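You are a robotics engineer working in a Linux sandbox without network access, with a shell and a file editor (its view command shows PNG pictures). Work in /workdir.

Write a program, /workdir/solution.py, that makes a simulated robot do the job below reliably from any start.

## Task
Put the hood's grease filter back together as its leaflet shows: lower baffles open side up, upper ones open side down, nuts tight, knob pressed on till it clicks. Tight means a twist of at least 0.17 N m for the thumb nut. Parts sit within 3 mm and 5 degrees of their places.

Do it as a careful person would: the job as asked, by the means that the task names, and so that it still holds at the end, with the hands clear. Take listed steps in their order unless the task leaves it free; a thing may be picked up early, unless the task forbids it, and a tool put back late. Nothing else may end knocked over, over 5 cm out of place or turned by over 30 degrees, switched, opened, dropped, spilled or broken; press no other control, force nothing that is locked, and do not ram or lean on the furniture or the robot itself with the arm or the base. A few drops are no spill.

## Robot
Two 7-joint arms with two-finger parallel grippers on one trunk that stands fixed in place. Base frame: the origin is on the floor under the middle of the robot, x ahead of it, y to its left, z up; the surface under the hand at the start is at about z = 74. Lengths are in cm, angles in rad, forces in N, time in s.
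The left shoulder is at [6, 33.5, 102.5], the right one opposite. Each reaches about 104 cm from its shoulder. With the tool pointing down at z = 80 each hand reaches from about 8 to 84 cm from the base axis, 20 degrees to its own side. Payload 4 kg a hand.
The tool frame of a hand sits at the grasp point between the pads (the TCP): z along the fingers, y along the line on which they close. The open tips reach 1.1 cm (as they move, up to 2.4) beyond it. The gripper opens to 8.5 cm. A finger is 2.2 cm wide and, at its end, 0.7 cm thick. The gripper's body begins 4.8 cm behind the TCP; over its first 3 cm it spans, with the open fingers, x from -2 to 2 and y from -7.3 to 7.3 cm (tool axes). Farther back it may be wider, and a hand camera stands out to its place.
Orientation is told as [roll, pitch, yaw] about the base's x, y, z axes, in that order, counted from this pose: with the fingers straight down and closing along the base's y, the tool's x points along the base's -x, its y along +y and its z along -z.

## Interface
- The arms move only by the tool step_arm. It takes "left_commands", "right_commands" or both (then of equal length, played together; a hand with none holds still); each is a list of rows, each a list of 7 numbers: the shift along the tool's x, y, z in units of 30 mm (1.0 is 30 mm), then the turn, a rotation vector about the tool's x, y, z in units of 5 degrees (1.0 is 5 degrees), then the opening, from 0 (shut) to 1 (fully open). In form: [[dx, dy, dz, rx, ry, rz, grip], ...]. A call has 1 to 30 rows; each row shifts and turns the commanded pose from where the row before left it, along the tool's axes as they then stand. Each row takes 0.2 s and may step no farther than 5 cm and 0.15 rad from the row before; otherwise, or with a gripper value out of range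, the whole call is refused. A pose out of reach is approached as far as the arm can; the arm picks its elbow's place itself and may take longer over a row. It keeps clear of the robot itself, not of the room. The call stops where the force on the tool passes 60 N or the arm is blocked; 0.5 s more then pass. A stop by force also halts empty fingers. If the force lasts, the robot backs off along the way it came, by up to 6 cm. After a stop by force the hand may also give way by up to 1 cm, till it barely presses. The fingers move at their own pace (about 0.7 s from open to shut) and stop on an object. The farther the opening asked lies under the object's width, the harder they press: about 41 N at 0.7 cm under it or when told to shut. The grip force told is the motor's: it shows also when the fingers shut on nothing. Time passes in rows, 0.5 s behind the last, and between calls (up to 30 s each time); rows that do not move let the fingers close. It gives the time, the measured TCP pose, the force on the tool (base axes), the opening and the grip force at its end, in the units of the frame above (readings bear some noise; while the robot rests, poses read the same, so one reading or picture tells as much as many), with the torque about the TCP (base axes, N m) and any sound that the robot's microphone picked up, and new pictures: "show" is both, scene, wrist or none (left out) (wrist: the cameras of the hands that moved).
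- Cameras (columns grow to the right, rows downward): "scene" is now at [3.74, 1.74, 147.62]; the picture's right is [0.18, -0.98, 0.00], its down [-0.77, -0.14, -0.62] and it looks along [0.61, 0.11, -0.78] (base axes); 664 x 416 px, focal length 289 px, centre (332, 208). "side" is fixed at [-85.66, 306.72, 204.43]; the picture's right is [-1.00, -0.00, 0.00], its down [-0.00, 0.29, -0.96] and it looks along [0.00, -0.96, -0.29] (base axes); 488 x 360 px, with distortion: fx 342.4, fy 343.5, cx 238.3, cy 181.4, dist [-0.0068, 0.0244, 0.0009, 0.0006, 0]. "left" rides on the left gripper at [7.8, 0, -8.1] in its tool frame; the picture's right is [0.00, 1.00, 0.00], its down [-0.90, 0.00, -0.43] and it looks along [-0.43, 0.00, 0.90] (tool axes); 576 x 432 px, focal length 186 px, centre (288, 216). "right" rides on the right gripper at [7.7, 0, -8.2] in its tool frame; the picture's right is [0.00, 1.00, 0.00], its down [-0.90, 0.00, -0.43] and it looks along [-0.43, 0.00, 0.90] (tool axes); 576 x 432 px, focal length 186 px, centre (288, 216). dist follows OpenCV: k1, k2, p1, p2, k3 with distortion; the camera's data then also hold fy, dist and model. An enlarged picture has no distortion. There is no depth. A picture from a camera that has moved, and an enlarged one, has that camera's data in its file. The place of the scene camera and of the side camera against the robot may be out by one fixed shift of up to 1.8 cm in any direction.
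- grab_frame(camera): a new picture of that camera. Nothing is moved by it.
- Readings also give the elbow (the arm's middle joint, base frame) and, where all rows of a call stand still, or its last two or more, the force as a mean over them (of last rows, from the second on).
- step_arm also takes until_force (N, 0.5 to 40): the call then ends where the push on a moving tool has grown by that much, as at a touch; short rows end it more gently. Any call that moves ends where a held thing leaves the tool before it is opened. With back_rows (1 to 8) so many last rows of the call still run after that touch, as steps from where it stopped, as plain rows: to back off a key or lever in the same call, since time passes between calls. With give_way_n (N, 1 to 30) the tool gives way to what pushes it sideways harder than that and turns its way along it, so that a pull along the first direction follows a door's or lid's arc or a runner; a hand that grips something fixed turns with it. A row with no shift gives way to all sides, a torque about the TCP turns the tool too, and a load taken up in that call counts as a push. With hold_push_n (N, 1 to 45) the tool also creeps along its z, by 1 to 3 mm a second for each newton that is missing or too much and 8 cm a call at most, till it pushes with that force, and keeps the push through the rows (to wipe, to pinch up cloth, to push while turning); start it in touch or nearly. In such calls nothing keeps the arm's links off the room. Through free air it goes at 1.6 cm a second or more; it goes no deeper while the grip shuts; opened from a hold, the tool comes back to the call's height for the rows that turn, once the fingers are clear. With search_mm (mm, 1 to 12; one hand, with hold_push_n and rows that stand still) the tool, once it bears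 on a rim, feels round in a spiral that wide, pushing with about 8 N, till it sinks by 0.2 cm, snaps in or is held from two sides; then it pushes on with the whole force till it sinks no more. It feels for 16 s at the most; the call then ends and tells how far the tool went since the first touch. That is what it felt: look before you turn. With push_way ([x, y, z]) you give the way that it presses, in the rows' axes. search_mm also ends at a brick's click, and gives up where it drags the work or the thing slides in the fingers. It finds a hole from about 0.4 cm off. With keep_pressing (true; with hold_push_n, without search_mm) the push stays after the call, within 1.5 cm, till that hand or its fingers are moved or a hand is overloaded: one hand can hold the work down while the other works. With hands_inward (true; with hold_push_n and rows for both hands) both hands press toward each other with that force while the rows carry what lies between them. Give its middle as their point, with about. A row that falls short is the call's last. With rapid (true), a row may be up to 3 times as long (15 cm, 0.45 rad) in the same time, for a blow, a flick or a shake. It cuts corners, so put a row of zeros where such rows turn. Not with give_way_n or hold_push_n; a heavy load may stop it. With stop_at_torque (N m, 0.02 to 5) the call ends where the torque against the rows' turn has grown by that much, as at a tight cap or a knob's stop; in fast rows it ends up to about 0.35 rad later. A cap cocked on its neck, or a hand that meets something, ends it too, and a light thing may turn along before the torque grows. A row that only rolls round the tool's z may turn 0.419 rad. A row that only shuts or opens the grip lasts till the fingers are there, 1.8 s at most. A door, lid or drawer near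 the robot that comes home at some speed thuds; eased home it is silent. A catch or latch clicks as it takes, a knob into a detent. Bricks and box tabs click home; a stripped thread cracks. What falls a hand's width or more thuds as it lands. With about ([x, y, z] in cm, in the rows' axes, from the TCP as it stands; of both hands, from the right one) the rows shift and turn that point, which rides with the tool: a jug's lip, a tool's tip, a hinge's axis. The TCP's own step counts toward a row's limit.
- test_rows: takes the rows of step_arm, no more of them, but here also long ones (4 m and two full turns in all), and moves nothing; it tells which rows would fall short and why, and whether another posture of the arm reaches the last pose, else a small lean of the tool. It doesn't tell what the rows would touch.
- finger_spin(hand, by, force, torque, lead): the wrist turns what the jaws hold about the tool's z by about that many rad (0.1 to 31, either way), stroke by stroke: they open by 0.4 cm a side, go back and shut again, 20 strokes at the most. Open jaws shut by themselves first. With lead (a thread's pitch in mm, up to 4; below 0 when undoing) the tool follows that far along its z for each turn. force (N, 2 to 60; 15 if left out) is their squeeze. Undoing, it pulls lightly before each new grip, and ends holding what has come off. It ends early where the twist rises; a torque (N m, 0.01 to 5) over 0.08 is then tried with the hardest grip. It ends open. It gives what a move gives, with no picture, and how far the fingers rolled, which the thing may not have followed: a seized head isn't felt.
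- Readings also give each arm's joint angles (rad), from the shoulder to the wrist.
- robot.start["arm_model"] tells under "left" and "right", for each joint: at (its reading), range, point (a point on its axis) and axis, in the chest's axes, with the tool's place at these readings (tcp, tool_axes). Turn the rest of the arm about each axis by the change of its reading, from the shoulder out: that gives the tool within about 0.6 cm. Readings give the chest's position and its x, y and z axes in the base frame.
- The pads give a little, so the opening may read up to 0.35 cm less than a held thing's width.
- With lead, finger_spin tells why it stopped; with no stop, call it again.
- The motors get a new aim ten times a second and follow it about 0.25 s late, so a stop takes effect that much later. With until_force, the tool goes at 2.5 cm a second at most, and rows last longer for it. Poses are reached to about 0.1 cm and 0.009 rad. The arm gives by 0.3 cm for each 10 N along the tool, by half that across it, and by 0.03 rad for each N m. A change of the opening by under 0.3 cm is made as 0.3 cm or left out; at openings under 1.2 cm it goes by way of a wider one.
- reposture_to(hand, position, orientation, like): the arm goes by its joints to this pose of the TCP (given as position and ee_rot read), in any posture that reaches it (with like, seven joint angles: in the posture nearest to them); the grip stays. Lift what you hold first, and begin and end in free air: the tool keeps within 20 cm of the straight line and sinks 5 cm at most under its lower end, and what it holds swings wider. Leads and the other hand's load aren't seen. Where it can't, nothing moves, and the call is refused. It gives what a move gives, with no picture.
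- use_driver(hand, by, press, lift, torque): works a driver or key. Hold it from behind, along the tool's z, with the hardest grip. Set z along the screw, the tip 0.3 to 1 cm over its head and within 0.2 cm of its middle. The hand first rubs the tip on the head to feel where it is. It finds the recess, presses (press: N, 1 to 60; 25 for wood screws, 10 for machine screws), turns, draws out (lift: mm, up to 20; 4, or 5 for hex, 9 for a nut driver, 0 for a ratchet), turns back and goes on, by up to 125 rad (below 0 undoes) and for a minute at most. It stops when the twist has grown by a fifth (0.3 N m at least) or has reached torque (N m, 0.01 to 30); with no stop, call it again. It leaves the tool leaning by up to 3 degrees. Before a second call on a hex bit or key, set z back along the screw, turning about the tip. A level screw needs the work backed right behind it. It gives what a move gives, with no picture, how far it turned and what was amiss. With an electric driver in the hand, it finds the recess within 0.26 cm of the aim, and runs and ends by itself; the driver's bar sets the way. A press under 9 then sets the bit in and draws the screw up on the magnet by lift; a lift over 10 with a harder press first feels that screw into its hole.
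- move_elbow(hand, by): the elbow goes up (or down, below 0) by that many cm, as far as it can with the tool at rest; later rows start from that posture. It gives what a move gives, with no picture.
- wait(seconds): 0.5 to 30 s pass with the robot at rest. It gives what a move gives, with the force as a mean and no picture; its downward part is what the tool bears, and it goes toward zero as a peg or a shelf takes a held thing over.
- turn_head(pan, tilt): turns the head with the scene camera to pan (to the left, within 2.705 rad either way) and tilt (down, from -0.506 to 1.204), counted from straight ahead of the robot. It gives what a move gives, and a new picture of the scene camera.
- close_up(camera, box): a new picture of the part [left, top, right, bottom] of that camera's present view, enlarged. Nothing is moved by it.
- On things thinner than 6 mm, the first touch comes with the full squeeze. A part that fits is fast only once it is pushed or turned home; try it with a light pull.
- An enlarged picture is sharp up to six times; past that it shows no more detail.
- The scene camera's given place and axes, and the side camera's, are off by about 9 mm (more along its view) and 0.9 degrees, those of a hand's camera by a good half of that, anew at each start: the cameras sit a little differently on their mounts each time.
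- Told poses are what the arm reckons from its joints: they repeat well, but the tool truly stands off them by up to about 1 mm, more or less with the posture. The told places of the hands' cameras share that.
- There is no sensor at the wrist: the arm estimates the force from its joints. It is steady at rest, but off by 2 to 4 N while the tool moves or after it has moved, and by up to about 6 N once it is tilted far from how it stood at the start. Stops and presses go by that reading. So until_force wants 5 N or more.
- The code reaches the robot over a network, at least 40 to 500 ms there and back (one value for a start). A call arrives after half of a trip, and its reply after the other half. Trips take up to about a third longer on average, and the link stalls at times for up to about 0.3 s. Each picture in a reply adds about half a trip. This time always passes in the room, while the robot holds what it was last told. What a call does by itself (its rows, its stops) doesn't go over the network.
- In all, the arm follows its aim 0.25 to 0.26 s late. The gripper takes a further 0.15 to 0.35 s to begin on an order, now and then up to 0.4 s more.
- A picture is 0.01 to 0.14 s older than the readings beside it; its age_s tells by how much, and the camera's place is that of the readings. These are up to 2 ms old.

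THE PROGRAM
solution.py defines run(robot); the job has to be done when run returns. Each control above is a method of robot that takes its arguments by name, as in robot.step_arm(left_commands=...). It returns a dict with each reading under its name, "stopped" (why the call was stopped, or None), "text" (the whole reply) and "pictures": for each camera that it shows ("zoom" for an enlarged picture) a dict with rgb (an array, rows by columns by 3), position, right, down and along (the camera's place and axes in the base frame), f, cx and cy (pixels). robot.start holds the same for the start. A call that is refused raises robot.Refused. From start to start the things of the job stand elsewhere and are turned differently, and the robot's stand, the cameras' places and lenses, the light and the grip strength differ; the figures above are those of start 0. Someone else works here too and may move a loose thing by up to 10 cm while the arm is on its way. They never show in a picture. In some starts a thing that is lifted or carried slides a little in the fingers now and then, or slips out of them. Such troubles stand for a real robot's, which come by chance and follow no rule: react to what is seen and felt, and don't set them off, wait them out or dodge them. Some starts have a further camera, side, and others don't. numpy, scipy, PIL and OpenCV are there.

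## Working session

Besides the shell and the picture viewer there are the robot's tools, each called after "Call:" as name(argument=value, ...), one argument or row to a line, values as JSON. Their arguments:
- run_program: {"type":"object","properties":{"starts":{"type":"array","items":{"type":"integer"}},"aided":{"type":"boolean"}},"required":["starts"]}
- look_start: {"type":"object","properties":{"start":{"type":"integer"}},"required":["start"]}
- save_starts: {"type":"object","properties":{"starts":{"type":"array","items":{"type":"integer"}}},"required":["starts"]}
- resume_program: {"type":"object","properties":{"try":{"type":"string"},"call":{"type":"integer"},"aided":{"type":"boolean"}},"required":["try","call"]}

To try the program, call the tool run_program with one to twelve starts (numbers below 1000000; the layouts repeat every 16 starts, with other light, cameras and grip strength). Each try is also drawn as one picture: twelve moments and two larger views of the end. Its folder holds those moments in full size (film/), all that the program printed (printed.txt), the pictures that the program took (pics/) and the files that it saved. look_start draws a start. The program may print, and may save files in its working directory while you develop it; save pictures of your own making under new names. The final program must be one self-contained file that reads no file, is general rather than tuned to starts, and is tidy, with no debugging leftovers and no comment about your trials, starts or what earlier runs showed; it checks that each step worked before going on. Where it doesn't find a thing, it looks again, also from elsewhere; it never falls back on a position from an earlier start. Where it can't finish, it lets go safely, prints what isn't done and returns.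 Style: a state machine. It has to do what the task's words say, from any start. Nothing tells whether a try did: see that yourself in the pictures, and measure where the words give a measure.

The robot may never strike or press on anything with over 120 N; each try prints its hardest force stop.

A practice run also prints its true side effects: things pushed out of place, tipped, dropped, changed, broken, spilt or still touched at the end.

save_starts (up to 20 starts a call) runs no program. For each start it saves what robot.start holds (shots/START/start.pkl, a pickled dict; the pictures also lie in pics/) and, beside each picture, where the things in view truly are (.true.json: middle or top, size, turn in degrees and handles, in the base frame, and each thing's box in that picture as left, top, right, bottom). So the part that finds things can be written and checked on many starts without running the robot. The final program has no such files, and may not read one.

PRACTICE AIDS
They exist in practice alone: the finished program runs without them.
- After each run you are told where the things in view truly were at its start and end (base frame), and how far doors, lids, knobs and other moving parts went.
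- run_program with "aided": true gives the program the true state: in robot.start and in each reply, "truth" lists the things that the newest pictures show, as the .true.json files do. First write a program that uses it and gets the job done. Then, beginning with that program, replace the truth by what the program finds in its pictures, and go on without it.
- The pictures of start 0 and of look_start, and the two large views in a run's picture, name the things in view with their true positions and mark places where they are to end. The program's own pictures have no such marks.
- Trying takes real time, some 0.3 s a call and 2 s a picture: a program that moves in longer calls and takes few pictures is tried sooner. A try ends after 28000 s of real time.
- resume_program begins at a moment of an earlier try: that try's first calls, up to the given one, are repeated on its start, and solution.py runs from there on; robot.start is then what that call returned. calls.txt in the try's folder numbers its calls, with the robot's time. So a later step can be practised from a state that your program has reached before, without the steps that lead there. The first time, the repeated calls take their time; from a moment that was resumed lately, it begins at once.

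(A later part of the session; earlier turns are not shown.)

```bash
cd /workdir; cat dev/tr.sh; dev/tr.sh 020_start14 340 475 | cut -c1-230
```

```text
#!/bin/bash
# compact trace: tr.sh RUN FROM TO
sed -n "${2:-1},${3:-9999}p" runs/$1/trace.txt | sed -E 's/ step_a//; s/\| ?stopped: .*//; s/the commanded pose.*//; s/stopped in row ([0-9]+) \([a-z ]+\): the force on the tool changed by as much as was asked; /TOUCH\1/; s/ ey=[-0-9.]+ J=\[[^]]*\]//; s/, /,/g; s/until_force/uf/; s/ g=0\.[0-9]//; s/(-?)0\.0([],])/0\2/g' | cut -c1-${W:-170}
  [224] t=455.4 l n=7  p=[68.55,35.83,82.75] r=[0,0.199,3.135] F=[1.6,-0.4,0.9] w=4.29 
    fit#135 v64 LOWER q=0.91 at [69.903,35.791,75.309,-0.002,0.002,-0.003] d=[-0.004,0.02,0.083,0,0.001,0.002]
  [226] t=457.6 l n=3  p=[69.14,35.86,80.18] r=[0,0.199,3.135] F=[1.8,-0.5,2.2] w=4.29 
  [227] t=458.9 l n=2  p=[69.07,35.71,80] r=[0,0.199,-3.14] F=[0.3,1.1,2.6] w=4.29 
  [228] t=460.4 l n=3 {'uf': 9} p=[69.39,35.68,78.19] r=[0,0.199,-3.14] F=[0.7,-1.1,0.9] w=4.29 
  [229] t=461.8 l n=1  p=[69.44,35.72,78.2] r=[-0.002,0.198,-3.14] F=[-0.3,0.3,1.6] w=2.99 g=31.2 
  [230] t=463.6 l n=5  p=[69.37,35.79,83.45] r=[-0.002,0.198,-3.14] F=[0.2,0.5,0.3] w=2.99 g=31.0 
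  [231] t=468.2 l n=17  p=[62.58,10.64,83.35] r=[-0.002,0.199,-3.138] F=[0.6,0.6,1.4] w=0.0 g=24.8 
Trouble: INJECTED: the held thing left the tool
state recover
  [232] t=469.4 l n=2  p=[62.58,10.64,83.35] r=[-0.002,0.199,-3.138] F=[0.6,0.7,1.3] w=0.0 g=24.6 
  [233] t=471.1 l n=4  p=[61.65,10.61,87.85] r=[-0.002,0.199,-3.138] F=[1.2,-0.7,1.9] w=0.0 g=24.9 
  [234] t=472.1 l n=1  p=[61.65,10.61,87.81] r=[-0.002,0.199,-3.138] F=[1.3,-0.8,1.9] w=0.0 g=25.0 
  [235] t=473.3 l n=2  p=[62.19,10.57,87.9] r=[0.002,0,-3.131] F=[1.7,-1.0,1.4] w=0.0 g=24.4 
  [236] t=476.9 l n=10  p=[45.91,36.91,101.38] r=[0.002,0.003,-3.142] F=[-1.2,-1.3,1.1] w=0.0 g=25.1 
state survey
  [237] t=482.6 l n=15  p=[50.64,1.48,101.02] r=[0.002,0.25,-3.138] F=[1.0,1.9,1.1] w=8.53 
    fit#136 v65 ? q=0.75 at [60.394,1.474,75.209,0.001,0,0.004] d=[-0.044,-0.099,0,0,0,0]
  [239] t=487.0 l n=13  p=[61.48,28.8,103.43] r=[0.002,0.248,-3.138] F=[0.1,-0.9,2.1] w=8.53 
  [241] t=490.3 l n=10  p=[42.76,22.15,103.51] r=[0.002,0.051,-3.135] F=[0.8,-0.4,2.2] w=8.53 
  [243] t=492.5 l n=4  p=[42.51,22.13,108.02] r=[0.002,0.051,-3.135] F=[1.6,0,0.9] w=8.53 
  [244] t=493.6 l n=1  p=[42.53,22.12,108.02] r=[0.002,0.051,-3.135] F=[1.8,-0.6,0.8] w=8.53 
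  [245] t=494.6 l n=1  p=[42.66,22.09,107.98] r=[-0.003,0.002,-3.136] F=[1.0,0,0.1] w=8.53 
  [246] t=496.4 l n=5  p=[46.04,37.01,101.46] r=[0,-0.002,-3.14] F=[0.4,-0.8,-0.8] w=8.53 
  [247] t=500.0 r n=10  p=[61.5,-27.31,103.41] r=[-0.004,0.251,-3.142] F=[0.3,-2.4,1.6] w=8.53 
  [249] t=503.3 r n=10  p=[42.33,-20.91,103.51] r=[0,0.052,-3.138] F=[-0.9,-1.1,1.1] w=8.53 
    fit#137 v68 UPPER q=0.93 at [69.839,-33.345,75.233,-0.001,0,0.004] d=[-0.161,-0.095,0.033,-0.001,0,0.004]
    fit#138 v68 LOWER q=0.69 at [69.873,-33.389,75.242,-0.001,0,0.007] d=[-0.127,-0.139,0.042,-0.001,0,0.007]
    fit#139 v68 UPPER q=0.94 at [69.8,-21.743,75.216,0.001,0,0.002] d=[-0.2,-0.243,0.016,0.001,0,0.002]
    fit#140 v68 LOWER q=0.68 at [69.617,-21.674,75.211,0.001,0,0.002] d=[-0.383,-0.174,0.011,0.001,0,0.002]
    fit#141 v68 UPPER q=0.88 at [69.801,-27.562,75.218,0,0,0.007] d=[-0.199,-0.062,0.018,0,0,0.007]
    fit#142 v68 LOWER q=0.76 at [69.664,-27.575,75.232,0,0,0.007] d=[-0.336,-0.075,0.032,0,0,0.007]
    fit#143 v66 UPPER q=0.64 at [69.661,46.888,74.017,0.001,0,0.414] d=[0.305,0.289,0.017,0,0,-0.004]
    fit#144 v66 UPPER q=0.73 at [69.831,46.153,74.614,-0.236,0.02,0.46] d=[0.207,-0.347,-0.194,-0.089,0.004,0.041]
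    fit#145 v66 UPPER q=0.70 at [69.872,45.739,75.502,-0.301,0.066,0.493] d=[0.114,-0.659,-0.195,-0.009,-0.007,0.077]
    fit#146 v66 UPPER q=0.63 at [69.787,45.416,76.315,-0.44,0.109,0.467] d=[-0.054,-0.827,-0.297,0.002,0.001,0.057]
    fit#147 v66 LOWER q=0.86 at [69.788,46.638,74.002,-0.001,-0.001,0.429] d=[0.319,0.009,0.002,-0.001,0,0.01]
    fit#148 v67 UPPER q=0.87 at [64.289,18.637,75.201,0,0,0.009] d=[-0.211,-0.113,0.001,0,0,0.009]
    fit#149 v67 LOWER q=0.76 at [64.42,18.62,75.207,-0.001,0,0.009] d=[-0.08,-0.13,0.007,-0.001,0,0.009]
    fit#150 v68 UPPER q=0.81 at [69.803,-15.934,75.219,0,0,0] d=[-0.447,-0.434,0.019,0,0,0]
    fit#151 v68 LOWER q=0.63 at [69.587,-15.832,75.199,0.001,0,-0.011] d=[-0.663,-0.332,-0.001,0.001,0,-0.011]
    fit#152 v67 BAR q=0.78 at [37.16,12.073,73.993,0.001,0,1.555] d=[0.311,0.351,-0.007,0,-0.001,0.019]
    fit#153 v69 BAR q=0.94 at [41.147,-19.743,73.986,-0.001,0,-1.566] d=[-0.269,-0.344,-0.014,-0.001,0,-0.03]
loose [('upper b',[69.8,-33.3,75.2]),('upper b',[69.8,-21.7,75.2]),('upper b',[69.8,-27.6,75.2]),('lower b',[69.8,46.6,74.0]),('upper b',[64.3,18.6,75.2]),('upper b',[69.
state choose
state examine
  [251] t=515.0 r n=4  p=[42.08,-20.94,108.06] r=[0,0.052,-3.138] F=[-2.4,-1.0,1.5] w=8.53 
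  [252] t=516.0 r n=1  p=[42.09,-20.95,108.03] r=[0,0.052,-3.138] F=[-2.3,-0.9,1.5] w=8.53 
  [253] t=517.1 r n=1  p=[42.18,-20.86,108.08] r=[-0.007,0.002,-3.138] F=[-1.1,-1.2,1.2] w=8.53 
  [254] t=519.2 r n=6  p=[45.99,-37.09,101.28] r=[-0.007,-0.002,-3.142] F=[-1.6,-2.3,1.5] w=8.53 
  [255] t=522.9 l n=11  p=[60.67,50.11,87.77] r=[-0.004,0.149,-2.714] F=[1.4,-0.1,2.5] w=5.04 
  [257] t=526.0 l n=9  p=[66.44,37.3,87.77] r=[-0.004,0.149,-2.714] F=[0.8,0,0.6] w=5.04 
    fit#154 v70 UPPER q=0.58 at [69.826,45.863,73.965,-0.002,0.001,0.485] d=[-0.287,-0.72,-0.035,-0.001,0.001,0.056]
    fit#155 v70 UPPER q=0.55 at [70.053,46.497,74.835,-0.142,0.056,0.466] d=[0.215,-0.165,0.044,0.009,0.019,0.039]
    fit#156 v70 UPPER q=0.65 at [70.081,46.258,75.309,-0.315,0.018,0.471] d=[0.214,-0.237,-0.29,-0.031,-0.047,0.038]
    fit#157 v70 UPPER q=0.53 at [69.529,46.139,75.823,-0.414,0.083,0.452] d=[-0.245,0.088,-0.516,0.023,-0.025,0.027]
    fit#158 v70 LOWER q=0.52 at [69.838,46.651,74.066,-0.001,-0.003,0.438] d=[0.051,-0.008,0.066,-0.001,-0.003,0.009]
    fit#159 v70 LOWER q=0.78 at [69.897,46.226,75.146,-0.208,0.034,0.466] d=[-0.057,-0.386,0.311,-0.059,0.011,0.038]
    fit#160 v70 LOWER q=0.76 at [69.96,46.234,75.185,-0.231,0.044,0.47] d=[0.109,-0.175,-0.415,0.056,-0.039,0.042]
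    fit#161 v70 LOWER q=0.48 at [70.02,46.355,75.878,-0.354,0.102,0.461] d=[0.273,0.039,-0.373,0.084,-0.022,0.041]
state judge
state pick_up
grip lower baffle left 0 3.0 0.21 [60.4  1.5 75.7] 0.0
  [259] t=531.8 l n=7  p=[68.56,47.11,82.45] r=[0.19,0.117,-2.646] F=[0.7,0.7,1.3] w=4.32 
    fit#162 v72 LOWER q=0.80 at [69.858,46.299,75.221,-0.178,0.031,0.469] d=[-0.009,0.066,0.089,0.028,-0.009,0.003]
  [261] t=534.0 l n=3  p=[69.1,46.75,79.9] r=[0.163,0.127,-2.651] F=[0.8,-0.6,1.6] w=4.32 
  [262] t=535.6 l n=4 {'uf': 9} p=[69.51,46.57,78.19] r=[0.163,0.127,-2.651] F=[1.4,-0.4,2.2] w=4.32 
  [263] t=537.7 l n=1  p=[69.48,46.6,78.18] r=[0.163,0.125,-2.651] F=[1.1,-0.5,3.5] w=2.99 g=30.8 
  [264] t=539.5 l n=5  p=[69.44,46.6,83.41] r=[0.163,0.125,-2.651] F=[0,-1.2,-1.0] w=2.99 g=31.3 
  [265] t=542.4 l n=10  p=[64.46,22.98,83.43] r=[0.08,0.178,-2.902] F=[0.1,0.7,-0.1] w=2.99 g=30.6 
  [266] t=545.4 l n=11  p=[59.88,1.52,83.34] r=[-0.003,0.202,-3.14] F=[0.2,0.4,1.2] w=2.99 g=31.1 
state insert
    fit#163 v73 LOWER q=0.82 at [60.349,1.532,80.319,0.003,0.01,0.006] d=[-0.014,0.002,-0.101,0,0.012,0.004]
    fit#164 v74 FRAME q=0.75 at [60.421,1.539,75.245,0,0.001,0.004] d=[0.027,0.066,0.045,0,0.001,-0.001]
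  [269] t=548.7 l n=3  p=[59.89,1.53,80.6] r=[0,0.211,3.137] F=[-0.6,-0.6,0.9] w=2.99 g=30.5 
    fit#165 v75 LOWER q=0.73 at [60.437,1.537,77.566,0,-0.002,-0.001] d=[0.051,0.007,-0.017,0.001,-0.003,0]
    fit#166 v76 FRAME q=0.78 at [60.422,1.524,75.221,0,0.001,0.004] d=[0,-0.015,0.021,0,0.001,0]
  [272] t=553.5 l n=2  p=[59.83,1.49,80.4] r=[0,0.211,3.137] F=[1.0,0.3,2.8] w=0.0 g=25.1 
Trouble: INJECTED: the held thing left the tool
state recover
  [273] t=554.8 l n=2  p=[59.83,1.49,80.4] r=[0,0.211,3.137] F=[0.9,0.3,2.8] w=0.0 g=25.3 
  [274] t=556.4 l n=4  p=[58.91,1.46,84.87] r=[0,0.211,3.137] F=[1.5,-1.6,1.3] w=0.0 g=25.3 
  [275] t=557.5 l n=1  p=[58.88,1.49,85.83] r=[0,0.211,3.137] F=[1.7,0.3,0.2] w=0.0 g=24.5 
  [276] t=558.7 l n=2  p=[59.41,1.5,85.84] r=[-0.005,-0.004,3.14] F=[1.6,0.7,0.4] w=0.0 g=24.9 
  [277] t=562.1 l n=12  p=[45.88,37.02,101.43] r=[-0.002,0,3.142] F=[1.0,-0.9,-0.9] w=0.0 g=24.9 
state survey
  [278] t=567.0 l n=15  p=[50.65,1.4,101.03] r=[-0.002,0.241,-3.138] F=[2.4,0.3,0] w=8.53 
    fit#167 v77 ? q=0.71 at [60.416,1.571,75.221,0,0.001,0.003] d=[-0.006,0.047,0,0,0,-0.001]
  [280] t=571.5 l n=14  p=[63.0,30.86,103.45] r=[-0.003,0.248,-3.14] F=[0.2,-0.5,0.4] w=8.53 
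  [282] t=574.8 l n=10  p=[43.48,24.52,103.59] r=[0,0.05,-3.138] F=[1.4,0.9,0.6] w=8.53 
  [284] t=577.0 l n=4  p=[43.3,24.48,108.15] r=[0,0.05,-3.138] F=[2.8,0.4,-0.4] w=8.53 
  [285] t=578.0 l n=1  p=[43.31,24.49,108.12] r=[0,0.05,-3.138] F=[2.4,0.5,-0.7] w=8.53 
  [286] t=579.0 l n=1  p=[43.43,24.5,108.18] r=[0,-0.002,-3.138] F=[1.5,0.7,0.8] w=8.53 
  [287] t=581.0 l n=5  p=[45.95,37.04,101.37] r=[0.002,-0.004,-3.138] F=[0.5,-0.1,1.3] w=8.53 
  [288] t=584.0 r n=11  p=[62.93,-25.23,103.38] r=[-0.005,0.251,3.138] F=[-1.7,-1.1,2.2] w=8.53 
  [290] t=587.6 r n=11  p=[42.39,-19.23,103.52] r=[-0.003,0.051,3.136] F=[-2.0,-0.4,0.6] w=8.53 
    fit#168 v80 UPPER q=0.94 at [69.857,-27.519,75.241,0,0,-0.002] d=[-0.143,-0.019,0.041,0,0,-0.002]
    fit#169 v80 LOWER q=0.79 at [69.807,-27.524,75.258,0,0,-0.002] d=[-0.193,-0.024,0.058,0,0,-0.002]
    fit#170 v80 UPPER q=0.93 at [69.829,-21.72,75.21,0,0,0.004] d=[-0.171,-0.22,0.01,0,0,0.004]
    fit#171 v80 LOWER q=0.73 at [69.666,-21.702,75.228,0.001,0,0.004] d=[-0.334,-0.202,0.028,0.001,0,0.004]
    fit#172 v80 UPPER q=0.97 at [69.852,-33.37,75.218,-0.001,0,0.004] d=[-0.148,-0.12,0.018,-0.001,0,0.004]
    fit#173 v80 LOWER q=0.71 at [69.662,-33.418,75.211,-0.001,0,0.012] d=[-0.338,-0.168,0.011,-0.001,0,0.012]
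    fit#174 v79 UPPER q=0.97 at [64.343,18.647,75.195,0,0,0.011] d=[-0.157,0.147,-0.005,0,0,0.011]
    fit#175 v79 LOWER q=0.74 at [64.434,18.552,75.203,-0.001,0,0.011] d=[-0.066,0.052,0.003,-0.001,0,0.011]
    fit#176 v80 UPPER q=0.90 at [69.821,-15.915,75.207,0.001,0,-0.001] d=[-0.429,-0.165,0.007,0.001,0,-0.001]
    fit#177 v80 LOWER q=0.67 at [69.765,-15.81,75.221,0.001,0,-0.008] d=[-0.485,-0.06,0.021,0.001,0,-0.008]
    fit#178 v79 BAR q=0.74 at [37.152,12.074,73.971,0.001,-0.001,1.553] d=[0.312,0.359,-0.029,0,-0.001,0.018]
    fit#179 v81 BAR q=0.99 at [41.124,-19.737,73.983,0,0,-1.565] d=[-0.276,-0.367,-0.017,-0.001,0,-0.029]
loose [('upper b',[69.9,-27.5,75.2]),('upper b',[69.8,-21.7,75.2]),('upper b',[69.9,-33.4,75.2]),('upper b',[64.3,18.6,75.2]),('upper b',[69.8,-15.9,75.2]),('clamp b',[37
state choose
state hunt
  [292] t=599.5 r n=14  p=[53.51,6.64,88.91] r=[-0.005,0.148,3.14] F=[-2.7,-2.8,1.8] w=5.04 
  [294] t=602.3 r n=7  p=[53.47,-3.36,88.9] r=[-0.005,0.148,3.14] F=[-1.1,-1.1,0.8] w=5.04 
    fit#180 v82 FRAME q=0.76 at [60.42,1.55,75.185,0,0.003,0.011] d=[0.004,-0.021,-0.036,0,0.001,0.008]
fallen#1 v82 LOWER from [60.4  1.5 75.8] -> LOWER g=128 mid [60.5  1.6 76.3] tilt 2 | truth ([60.5,1.6,76.2],0) cpu 5
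state judge
state choose
state examine
  [296] t=610.3 r n=4  p=[52.79,-3.35,93.4] r=[-0.005,0.148,3.14] F=[-0.2,-2.3,2.1] w=5.04 
  [297] t=611.4 r n=1  p=[52.8,-3.37,93.38] r=[-0.005,0.148,3.14] F=[-0.2,-2.2,2.1] w=5.04 
  [298] t=612.8 r n=2  p=[53.23,-3.35,93.38] r=[0.002,0,3.14] F=[-2.5,-2.3,1.4] w=5.04 
  [299] t=615.9 r n=11  p=[45.97,-37.01,101.45] r=[-0.001,0.002,3.14] F=[-1.1,-1.0,1.8] w=5.04 
  [300] t=619.6 l n=11  p=[57.31,23.55,88.85] r=[-0.005,0.145,-3.133] F=[1.2,-0.4,0.7] w=5.04 
  [302] t=622.3 l n=7  p=[57.34,13.55,88.86] r=[-0.002,0.145,-3.131] F=[0.1,0,0.3] w=5.04 
    fit#196 v84 UPPER q=0.64 at [64.365,18.729,75.246,0,0.002,0.01] d=[0.022,0.082,0.046,0,0.002,-0.001]
    fit#197 v84 LOWER q=0.45 at [63.887,18.725,75.221,0.001,0.002,0.01] d=[-0.455,0.084,0.021,0.001,0.002,-0.001]
state hunt
  [304] t=625.8 l n=7  p=[57.31,23.56,88.87] r=[-0.002,0.145,-3.131] F=[1.9,0.6,1.5] w=5.04 
  [306] t=628.5 l n=7  p=[57.39,13.52,88.85] r=[-0.002,0.145,-3.131] F=[0.7,0.5,0.9] w=5.04 
    fit#198 v86 FRAME q=0.70 at [60.344,1.592,75.153,0.002,0.002,0.004] d=[-0.075,0.043,-0.031,0.001,-0.001,-0.007]
fallen#2 v86 UPPER from [64.3 18.6 75.8] -> None g=37 mid [64.3 18.6 75.8] tilt 0 | truth ([64.4,18.7,75.8],180) cpu 7
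Trouble: the upper baffle is not to be made out
state recover
  [308] t=637.6 l n=2  p=[57.4,13.53,88.85] r=[-0.002,0.145,-3.131] F=[0.6,0.6,0.9] w=5.04 
  [309] t=639.3 l n=4  p=[56.83,13.54,93.35] r=[-0.002,0.147,-3.131] F=[0.7,-1.7,0.3] w=5.04 
  [310] t=640.3 l n=1  p=[56.82,13.55,93.32] r=[-0.002,0.145,-3.131] F=[0.9,-1.5,0.3] w=5.04 
```

```bash
cd /workdir; dev/tr.sh 020_start2 1060 1310 | grep -v "^ *\[.*step_a" | cut -c1-230 | head -90; dev/tr.sh 020_start2 1202 1212 | cut -c1-330
```

```text
  [757] t=1242.9 l n=6  p=[41.02,15.2,83.3] r=[0,0,2.756] F=[1.1,0.6,-0.1] w=2.48 g=26.3 
  [758] t=1244.8 l n=6  p=[45.45,4.59,83.32] r=[-0.002,0.004,-2.861] F=[2.0,-0.4,0] w=2.48 g=27.0 
  [759] t=1248.9 l n=8  p=[47.67,-0.7,83.29] r=[-0.002,0.002,-2.527] F=[1.3,-0.3,0.3] w=0.0 g=22.0 
Trouble: INJECTED: the held thing left the tool
state recover
  [760] t=1249.9 l n=2  p=[47.67,-0.7,83.3] r=[-0.002,0.002,-2.527] F=[1.4,-0.2,0.3] w=0.0 g=21.5 
  [761] t=1251.2 l n=4  p=[47.66,-0.72,87.78] r=[-0.002,0.002,-2.527] F=[0.9,0.6,0] w=0.0 g=22.0 
  [762] t=1252.0 l n=1  p=[47.65,-0.72,87.74] r=[-0.002,0.002,-2.527] F=[0.9,0.6,-0.1] w=0.0 g=21.9 
  [763] t=1252.8 l n=1  p=[47.65,-0.72,87.75] r=[-0.002,0.002,-2.527] F=[0.9,0.6,-0.1] w=0.0 g=21.9 
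  [764] t=1256.5 l n=12  p=[45.85,36.96,101.46] r=[0.003,0.003,-3.138] F=[0,0.4,-0.1] w=0.0 g=21.7 
state survey
  [765] t=1261.7 l n=13  p=[48.55,6.0,101.21] r=[0.003,0.252,-3.136] F=[0.3,1.0,1.1] w=8.48 
    fit#328 v199 ? q=0.85 at [58.377,5.984,75.18,-0.001,0,0.026] d=[0.074,0.073,0,0,0,-0.003]
  [767] t=1266.0 l n=15  p=[66.83,36.98,103.67] r=[0.003,0.252,-3.136] F=[0.5,1.8,0.7] w=8.48 
  [769] t=1268.9 l n=11  p=[46.38,30.87,103.74] r=[-0.004,0.052,-3.14] F=[-0.3,1.0,0.7] w=8.48 
  [771] t=1270.3 l n=4  p=[46.18,30.85,108.27] r=[-0.004,0.052,-3.14] F=[0.8,0.1,-0.4] w=8.48 
  [772] t=1271.1 l n=1  p=[46.18,30.85,108.25] r=[-0.004,0.052,-3.14] F=[0.9,0.1,-0.4] w=8.48 
  [773] t=1271.9 l n=1  p=[46.31,30.92,108.25] r=[0,-0.002,-3.14] F=[0.3,0.1,1.1] w=8.48 
  [774] t=1273.0 l n=3  p=[45.97,37.05,101.33] r=[0.004,-0.003,-3.139] F=[-0.1,0.3,0.3] w=8.48 
  [775] t=1276.8 r n=13  p=[67.02,-19.09,103.57] r=[-0.009,0.244,-3.14] F=[-1.4,1.0,2.4] w=8.51 
  [777] t=1279.7 r n=11  p=[46.46,-13.23,103.81] r=[-0.002,0.05,-3.14] F=[1.1,0.1,2.8] w=8.51 
loose [('thumb n',[45.8,2.0,74.0]),('thumb n',[46.8,4.5,75.2]),('knob',[43.5,8.2,74.0])]
state choose
state examine
  [779] t=1285.8 r n=12  p=[37.62,5.63,85.32] r=[-0.003,0.15,-2.543] F=[-0.8,-0.2,1.4] w=5.02 
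  [781] t=1288.0 r n=8  p=[44.45,-4.27,85.2] r=[-0.003,0.15,-2.543] F=[-0.7,0.9,1.8] w=5.02 
    fit#329 v204 NUT q=0.45 at [46.191,5.103,75.141,0,0,0] d=[-0.559,0.603,-0.059,0,0,0]
    fit#330 v204 NUT q=0.45 at [46.335,4.841,74.093,0,0,0] d=[-0.415,0.341,0.093,0,0,0]
    fit#331 v204 NUT q=0.79 at [46.907,4.85,74.334,0.001,-0.555,0] d=[-0.598,0.35,0.13,0.001,0.445,0]
    fit#332 v204 NUT q=0.41 at [48.069,4.624,74.154,0.009,-1.459,0.008] d=[-0.994,0.124,-0.693,0.011,0.041,0]
    fit#333 v204 UPTURNED_NUT q=0.42 at [46.303,4.927,75.082,0,0,0] d=[-0.447,0.427,-0.118,0,0,0]
    fit#334 v204 UPTURNED_NUT q=0.42 at [46.373,4.698,74.086,0,0,0] d=[-0.377,0.198,0.086,0,0,0]
state judge
state pick_up
state rake
  [783] t=1319.5 r n=4  p=[43.91,-4.69,89.67] r=[-0.003,0.152,-2.543] F=[-0.3,2.8,-0.8] w=5.02 
  [784] t=1320.3 r n=1  p=[43.9,-4.69,89.64] r=[-0.003,0.15,-2.543] F=[-0.3,2.9,-0.6] w=5.02 
  [785] t=1321.2 r n=2  p=[44.19,-4.5,89.64] r=[-0.004,0.004,-2.545] F=[-1.7,1.9,1.0] w=5.02 
  [786] t=1324.5 r n=10  p=[46.04,-36.91,101.31] r=[-0.004,-0.003,-3.138] F=[0,2.9,1.2] w=5.02 
  [787] t=1329.3 l n=16  p=[46.57,4.78,80.12] r=[0,-0.002,-3.14] F=[0.2,0.6,0.4] w=0.0 g=21.5 
  [788] t=1331.9 l n=13 {'uf': 6} p=[46.55,4.76,78.49] r=[0,-0.002,-3.14] F=[-0.6,-0.1,1.7] w=0.0 g=21.8 TOUCH10
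  [789] t=1334.7 l n=11 {'hold_push_n': 4} p=[43.8,4.82,78.63] r=[0.001,0.005,-3.138] F=[3.5,0.1,5.4] w=0.0 g=21.5 
Trouble: the thumb nut could not be gripped where it lay
state recover
  [790] t=1335.6 l n=2  p=[43.79,4.82,78.63] r=[0.001,0.005,-3.14] F=[3.5,0,5.2] w=0.0 g=22.1 
  [791] t=1337.0 l n=4  p=[43.63,4.78,82.9] r=[0.004,-0.002,-3.14] F=[0.7,-0.1,-0.2] w=0.0 g=21.4 
  [792] t=1337.8 l n=1  p=[43.53,4.83,85.93] r=[0.005,-0.002,-3.138] F=[0.2,0.4,-0.7] w=0.0 g=21.5 
  [793] t=1338.5 l n=1  p=[43.54,4.84,85.88] r=[0.004,-0.003,-3.138] F=[0.3,0.2,-0.5] w=0.0 g=21.9 
  [794] t=1341.3 l n=11  p=[46.1,37.0,101.47] r=[0.004,0,-3.138] F=[-0.3,0.6,-0.6] w=0.0 g=22.0 
state survey
  [795] t=1345.6 l n=13  p=[48.7,6.01,101.14] r=[0,0.248,-3.141] F=[0,0.7,-0.6] w=8.51 
    fit#335 v206 ? q=0.86 at [58.376,6.001,75.18,-0.001,0,0.026] d=[-0.001,0.017,0,0,0,-0.001]
  [797] t=1349.5 l n=13  p=[63.27,31.65,103.54] r=[0,0.246,-3.141] F=[0.6,0.5,-0.2] w=8.51 
  [799] t=1352.2 l n=10  p=[43.78,25.46,103.63] r=[0,0.052,3.14] F=[0,0.5,0.2] w=8.51 
  [801] t=1353.6 l n=4  p=[43.51,25.42,108.11] r=[0,0.052,3.14] F=[1.2,0,-0.5] w=8.51 
  [802] t=1354.4 l n=1  p=[43.52,25.43,108.1] r=[-0.002,0.052,3.14] F=[1.3,-0.1,-0.6] w=8.51 
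  [803] t=1355.2 l n=1  p=[43.7,25.45,108.15] r=[0.002,0.003,3.138] F=[0.8,0,0] w=8.51 
  [804] t=1356.5 l n=4  p=[46.06,37.03,101.4] r=[0.005,0,3.14] F=[0.4,0.2,0.1] w=8.51 
  [805] t=1360.5 r n=11  p=[63.2,-24.32,103.5] r=[-0.005,0.246,3.142] F=[-2.9,-0.6,-1.0] w=8.51 
  [807] t=1363.3 r n=11  p=[42.64,-18.36,103.53] r=[-0.004,0.045,-3.14] F=[0.5,0.1,1.2] w=8.51 
loose [('thumb n',[45.8,0.8,74.0]),('thumb n',[45.0,4.2,74.0]),('knob',[43.5,8.2,74.0])]
state choose
state examine
  [809] t=1369.9 r n=14  p=[40.11,8.81,83.82] r=[-0.002,0.143,2.971] F=[-1.0,1.2,1.6] w=5.02 
  [811] t=1372.2 r n=8  p=[37.8,-5.02,83.79] r=[-0.002,0.145,2.973] F=[-0.7,0.8,1.6] w=5.02 
    fit#336 v211 NUT q=0.97 at [45.338,1.132,74.05,0,0,0] d=[-0.412,0.382,0.05,0,0,0]
    fit#337 v211 UPTURNED_NUT q=0.36 at [45.277,0.991,74.085,0,0,0] d=[-0.473,0.241,0.085,0,0,0]
state judge
state choose
state examine
  [813] t=1375.5 r n=9  p=[39.34,12.25,83.8] r=[-0.002,0.147,2.973] F=[-0.6,0.7,1.5] w=5.02 
  [815] t=1377.8 r n=8  p=[37.01,-1.54,83.8] r=[-0.002,0.145,2.973] F=[1.2,2.8,2.6] w=5.02 
    fit#338 v213 NUT q=0.60 at [44.61,4.962,73.841,0,0,0] d=[-0.39,0.712,-0.159,0,0,0]
    fit#339 v213 NUT q=0.53 at [45.236,5.01,73.802,0.097,-0.699,0.053] d=[-1.003,0.76,-0.224,0.109,0.3,0]
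    fit#340 v213 NUT q=0.42 at [45.477,5.083,74.208,0.183,-1.147,0.17] d=[-1.0,0.833,0.151,0.238,0.346,0]
    fit#341 v213 UPTURNED_NUT q=0.83 at [44.609,4.906,74.047,0,0,0] d=[-0.391,0.656,0.047,0,0,0]
state judge
state choose
state examine
  [817] t=1382.0 r n=9  p=[39.03,12.95,83.87] r=[-0.002,0.147,2.973] F=[0.4,1.5,1.7] w=5.02 
  [819] t=1384.2 r n=8  p=[36.61,-0.89,83.88] r=[-0.004,0.145,2.971] F=[-0.1,-0.9,1.7] w=5.02 
    fit#342 v215 NUT q=0.79 at [44.619,4.883,73.673,0,0,0] d=[0.01,-0.023,-0.327,0,0,0]
    fit#343 v215 UPTURNED_NUT q=0.80 at [44.61,4.909,74.071,0,0,0] d=[0.002,0.003,0.071,0,0,0]
state judge
state pick_up
grip upturned thumb nut left 0.0 1.41 0.0 [50. 10. 91.] 0.0
  [821] t=1386.7 r n=4  p=[35.99,-0.72,88.28] r=[-0.002,0.145,2.973] F=[-0.5,1.3,2.3] w=5.02 
  [822] t=1387.5 r n=1  p=[35.99,-0.72,88.29] r=[-0.002,0.145,2.973] F=[-0.4,1.3,2.5] w=5.02 
  [823] t=1388.5 r n=2  p=[36.25,-0.79,88.34] r=[-0.003,0.005,2.975] F=[-0.1,1.7,2.1] w=5.02 
  [824] t=1392.2 r n=12  p=[45.87,-37.01,101.37] r=[-0.006,0.003,3.138] F=[-1.6,1.5,1.4] w=5.02 
grip upturned thumb nut left 0.0 1.41 0.0 [50. 10. 91.] 0.0
  [867] t=1463.5 l n=6  p=[36.92,9.02,84.35] r=[-0.04,0.068,2.174] F=[0.8,0.5,-1.2] w=2.71 
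  [868] t=1465.8 l n=9  p=[41.4,9.81,81.83] r=[0.004,0,1.567] F=[-0.3,0.7,0.7] w=2.71 
    fit#352 v229 UPTURNED_NUT q=0.83 at [41.429,9.755,73.992,0,0,-1.571] d=[-0.029,-0.04,-0.048,0,0,0]
  [870] t=1467.4 l n=3  p=[41.37,9.81,79.14] r=[0.004,0,1.567] F=[1.5,0.8,-0.1] w=2.71 
  [871] t=1468.8 l n=4 {'uf': 9} p=[41.37,9.86,77.29] r=[0.004,-0.002,1.567] F=[-0.2,0.6,0.3] w=2.71 
  [872] t=1470.1 l n=1  p=[41.37,9.86,77.32] r=[0.002,0,1.567] F=[-0.1,0.4,0.7] w=1.32 g=26.8 
  [873] t=1471.8 l n=6  p=[41.33,9.79,83.84] r=[0.002,0,1.569] F=[0.3,0.6,-0.4] w=0.0 g=19.7 stopped in row 6 (left hand): the held thing left the tool; 
Trouble: stopped in row 6 (left hand): the held thing left the tool; 
state recover
  [874] t=1472.8 l n=2  p=[41.34,9.79,83.84] r=[0.004,0,1.569] F=[-0.5,1.2,-0.6] w=0.0 g=19.7 
```

```bash
cd /workdir/dev; cat show.py | head -40; python3 show.py 020_start14 1.4 196; cat ../src/c_vision.py
```

```text
# show.py RUN k FIT...   : overlays of logged fits
from lib import *
run=sys.argv[1]; k=float(sys.argv[2]); V,F=load(run); ims=[]
for a in sys.argv[3:]:
    if a[0]=='v': ims.append(cv2.resize(V[int(a[1:])].rgb,None,fx=k,fy=k,interpolation=cv2.INTER_CUBIC)); continue
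    f=F[int(a)]; v=V[f['view']]; v.camera=f['camera']
    oth=[t for t in (thing(n,T) for n,T in f['others']) if t]
    im=draw(v,[thing(f['shape'],f['result'])],oth,k=k); cv2.putText(im,f"#{a} v{f['view']} {f['shape']} {f['q']:.2f}",(5,18),0,.6,(0,255,0),2); ims.append(im)
mont(ims,'/workdir/pics/a.png',max(1,int(1750/(576*k))),1)
# ------------------------------------------------------------------ fitting shapes to pictures

DIRECTIONS = 8
EDGE_CONTRAST = 4.0


class View:
    """A hand camera's picture, with the camera's pose and the gripper that stands in front of it."""

    def __init__(self, picture, mount_error=np.eye(4), gripper=None, tint=None):
        axes = np.stack([picture[name] for name in ("right", "down", "along")], axis=1)
        self.told = pose(picture["position"], Rotation.from_matrix(axes).as_matrix())
        self.camera = self.told @ mount_error
        self.gripper, self.tint = gripper, tint
        self.focal = picture["f"]
        self.centre = np.array([picture["cx"], picture["cy"]]) - 0.5
        self.rgb = np.asarray(picture["rgb"])
        self.size = np.array(self.rgb.shape[1::-1])
        self.image = cv2.GaussianBlur(16 * np.sqrt(self.rgb.astype(np.float32) + 4), (0, 0), 0.7)

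    def pixels(self, points):
        """Pixels of points that are given in the camera's axes."""
        return self.centre + self.focal * points[..., :2] / np.maximum(points[..., 2:], 0.1)

    def project(self, points):
        return self.pixels(placed(inv(self.camera), points))

    def rays(self, pixels):
        return np.insert((pixels - self.centre) / self.focal, 2, 1, axis=-1) @ self.camera[:3, :3].T

    def lookup(self, image, points):
        """The image's values at the pixels of these points."""
        pixels = np.clip(np.rint(self.project(points)), 0, self.size - 1).astype(int)
        return image[pixels[..., 1], pixels[..., 0]]

    def sees(self, points, things=()):
        pixels = self.project(points)
        seen = ((pixels > 3) & (pixels < self.size - 4)).all(axis=1)
        for thing in (self.gripper, *things):
            inward = inv(thing.pose)
            seen[seen] = ~thing.shape.hides(placed(inward, points[seen]), placed(inward, self.camera[:3, 3]))
        return seen

    def visible_edges(self, thing, others):
        points, tangents = thing.shape.edges(placed(inv(thing.pose), self.camera[:3, 3]))
        seen = self.sees(placed(thing.pose, points), [thing, *others])
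        return points[seen], tangents[seen]

    def trace(self, to_camera, points, tangents):
        """Pixels of edge points, and the edges' normals there."""
        pixels = self.pixels(placed(to_camera, points))
        along = self.pixels(placed(to_camera, points + 0.01 * tangents)) - pixels
        return pixels, unit(along[:, ::-1] * [1, -1])

    @cached_property
    def edge_distances(self):
        """For each direction, how far every pixel is from an edge that faces that way."""
        slopes = np.stack([cv2.Sobel(self.image, cv2.CV_32F, *order) for order in ((1, 0), (0, 1))])
        strongest = (slopes ** 2).sum(axis=0).argmax(axis=2)
        dx, dy = np.take_along_axis(slopes, strongest[None, ..., None], axis=3)[..., 0]
        edges = cv2.Canny(dx.astype(np.int16), dy.astype(np.int16), 5 * EDGE_CONTRAST, 10 * EDGE_CONTRAST,
                          L2gradient=True) > 0
        facing = np.arctan2(dy, dx) * DIRECTIONS / np.pi
        masks = (edges & (abs(wrapped(facing - k, DIRECTIONS)) < 1) for k in range(DIRECTIONS))
        return np.minimum([cv2.distanceTransform(np.uint8(~mask), cv2.DIST_L2, 3) for mask in masks], 1000)

    def misses(self, poses, points, tangents):
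        """For each of the poses, how many pixels each edge point is from a like edge of the picture."""
        to_camera = np.float32(inv(self.camera) @ poses).transpose(0, 2, 1)
        spots = np.float32(points) @ to_camera[:, :3, :3] + to_camera[:, 3:, :3]
        ways = np.float32(tangents) @ to_camera[:, :3, :3]
        ways = ways[..., :2] * spots[..., 2:] - spots[..., :2] * ways[..., 2:]
        facing = np.rint(np.arctan2(-ways[..., 0], ways[..., 1]) * (DIRECTIONS / np.pi)).astype(int) % DIRECTIONS
        pixels = np.clip(np.rint(self.pixels(spots)), 0, self.size - 1).astype(int)
        return self.edge_distances[facing, pixels[..., 1], pixels[..., 0]]

    def nearest_edges(self, pixels, normals, width):
        """Offset and contrast of the likeliest edge along each normal, within about this many pixels."""
        offsets = np.arange(-np.ceil(2.5 * width) - 1, np.ceil(2.5 * width) + 1.1, 0.5)
        across = pixels[:, None] + normals[:, None] * offsets[:, None]
        along = normals[:, None, ::-1] * [1, -1]
        profile = np.mean([cv2.remap(self.image, np.float32(across + k * along), None, cv2.INTER_LINEAR,
                                     borderMode=cv2.BORDER_REPLICATE) for k in range(-2, 3)], axis=0)
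        slope = norm(profile[:, 2:] - profile[:, :-2], axis=2)
        before, here, after = slope[:, :-2], slope[:, 1:-1], slope[:, 2:]
        contrast = np.where((here >= before) & (here > after), here, 0)
        peak = offsets[2:-2] + 0.25 * (before - after) / np.minimum(before - 2 * here + after, -1e-6)
        best = (np.sqrt(contrast) * np.exp(-0.5 * (offsets[2:-2] / width) ** 2)).argmax(axis=1)
        rows = np.arange(len(best))
        return np.clip(peak[rows, best], offsets[0], offsets[-1]), contrast[rows, best]

    def scale(self, thing):
        """Pixels for a cm at the thing."""
        return self.focal / max(placed(inv(self.camera), thing.position)[2], 5.0)


def search(thing, views, spread, others):
    """The pose within about twice the spread (shift and turn in its own axes) that suits the edges best."""
    random = np.random.default_rng(0)
    edges = [(view, *view.visible_edges(thing, others)) for view in views]
    edges = [(view, *random.permutation(np.stack(seen, axis=1))[:250 // len(views)].transpose(1, 0, 2))
             for view, *seen in edges if len(seen[0]) >= 10]
    if not edges:
        return thing.pose
    reach = views[0].scale(thing) * max(spread[:3].max(), spread[3:].max() * thing.shape.radius)
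    steps = random.uniform(-2, 2, (4000, 6)) * np.where(np.arange(4000) % 4, 1, 0.3)[:, None]
    for fineness in (0.2, 0.1, 0.05, 0.025, 0.012):
        poses = thing.pose @ nudge(steps * spread)
        misses = np.hstack([view.misses(poses, *seen) for view, *seen in edges]) / max(fineness * reach, 1.2)
        scores = (1 / (1 + misses ** 2)).mean(axis=1) - 0.003 * (steps ** 2)[:, spread > 0].sum(axis=1)
        best = steps[np.argsort(-scores)[:40]]
        steps = np.concatenate([best, np.repeat(best, 25, axis=0) + random.normal(0, fineness, (1000, 6))])
    return thing.pose @ nudge(best[0] * spread)


def refine(thing, views, others, to_camera, start, spread, widths):
    """Robust least squares: the numbers for which the edges, put by to_camera(numbers, view), lie on the
    pictures' edges. The numbers are expected within the spread of zero. Also gives the share of edges found."""
    edges = [(view, *view.visible_edges(thing, others)) for view in views]
    edges = [entry for entry in edges if len(entry[1]) >= 10]
    numbers, found = np.array(start, float), 0.0
    for width in widths if edges else ():
        slopes, misses, weights, hits = [], [], [], []
        for view, points, tangents in edges:
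            grain = max(1.0, 0.04 * view.scale(thing))
            pixels, normals = view.trace(to_camera(numbers, view), points, tangents)
            offsets, contrast = view.nearest_edges(pixels, normals, width * grain)
            moved = [view.pixels(placed(to_camera(numbers + 1e-3 * step, view), points))
                     for step in np.diag(spread)]
            slopes.append(1e3 * ((moved - pixels) * normals).sum(axis=2).T / grain)
            misses.append(offsets / grain)
            weights.append(np.clip(contrast / (2 * EDGE_CONTRAST), 0, 1) ** 2)
            hits.append((abs(offsets) < 1.2 * grain) & (contrast > EDGE_CONTRAST))
        slopes, misses, weights = map(np.concatenate, (slopes, misses, weights))
        step, astray = np.zeros(len(spread)), numbers / np.maximum(spread, 1e-9)
        for _ in range(4):
            weighted = slopes.T * weights / (1 + ((misses - slopes @ step) / (0.4 * width)) ** 2)
            step = np.linalg.solve(weighted @ slopes + np.eye(len(step)), weighted @ misses - astray)
        numbers, found = numbers + step * spread, np.concatenate(hits).mean()
    return numbers, found


def fit(thing, views, spread, others):
    """The thing as the pictures show it, near where it is expected, and the share of its edges found."""
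    spread = np.array(spread, float)
    others = [other for other in others if other is not thing]
    rough = Thing(thing.shape, search(thing, views, spread, others))
    offset = inv(thing.pose) @ rough.pose
    step, found = refine(rough, views, others, lambda numbers, view: inv(view.camera) @ thing.pose @ nudge(numbers),
                         np.r_[offset[:3, 3], turn_vector(offset)], spread, (2, 1.5, 1.2, 1, 1))
    return Thing(thing.shape, thing.pose @ nudge(step)), found


def calibrate(frame, views, others):
    """The error of the camera's mount and the frame's pose, from views of the frame at several headings."""
    spread = np.r_[[0.5] * 3, [0.01] * 3, 1, 1, 0.05, 0.002, 0.002, 0.03, ([0.03] * 3 + [0.001] * 3) * len(views)]
    start = np.zeros(len(spread))
    for k, view in enumerate(views):
        seen, _ = fit(frame, [view], (0.6, 0.6, 0.4, 0.01, 0.01, 0.015), others)
        view.camera = frame.pose @ inv(seen.pose) @ view.camera
        offset = inv(view.told) @ view.camera
        start[12 + 6 * k:18 + 6 * k] = np.r_[offset[:3, 3], turn_vector(offset)]

    def to_camera(numbers, view):
        posture = numbers[12 + 6 * views.index(view):][:6]
        return inv(view.told @ nudge(numbers[:6] + posture)) @ frame.pose @ nudge(numbers[6:12])

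    numbers, found = refine(frame, views, others, to_camera, start, spread, (2, 2, 1.5, 1, 1))
    worst_posture = abs(numbers[12:].reshape(-1, 6)[:, :3]).max()
    return nudge(numbers[:6]), frame.pose @ nudge(numbers[6:12]), found > 0.5 and worst_posture < 0.2
```

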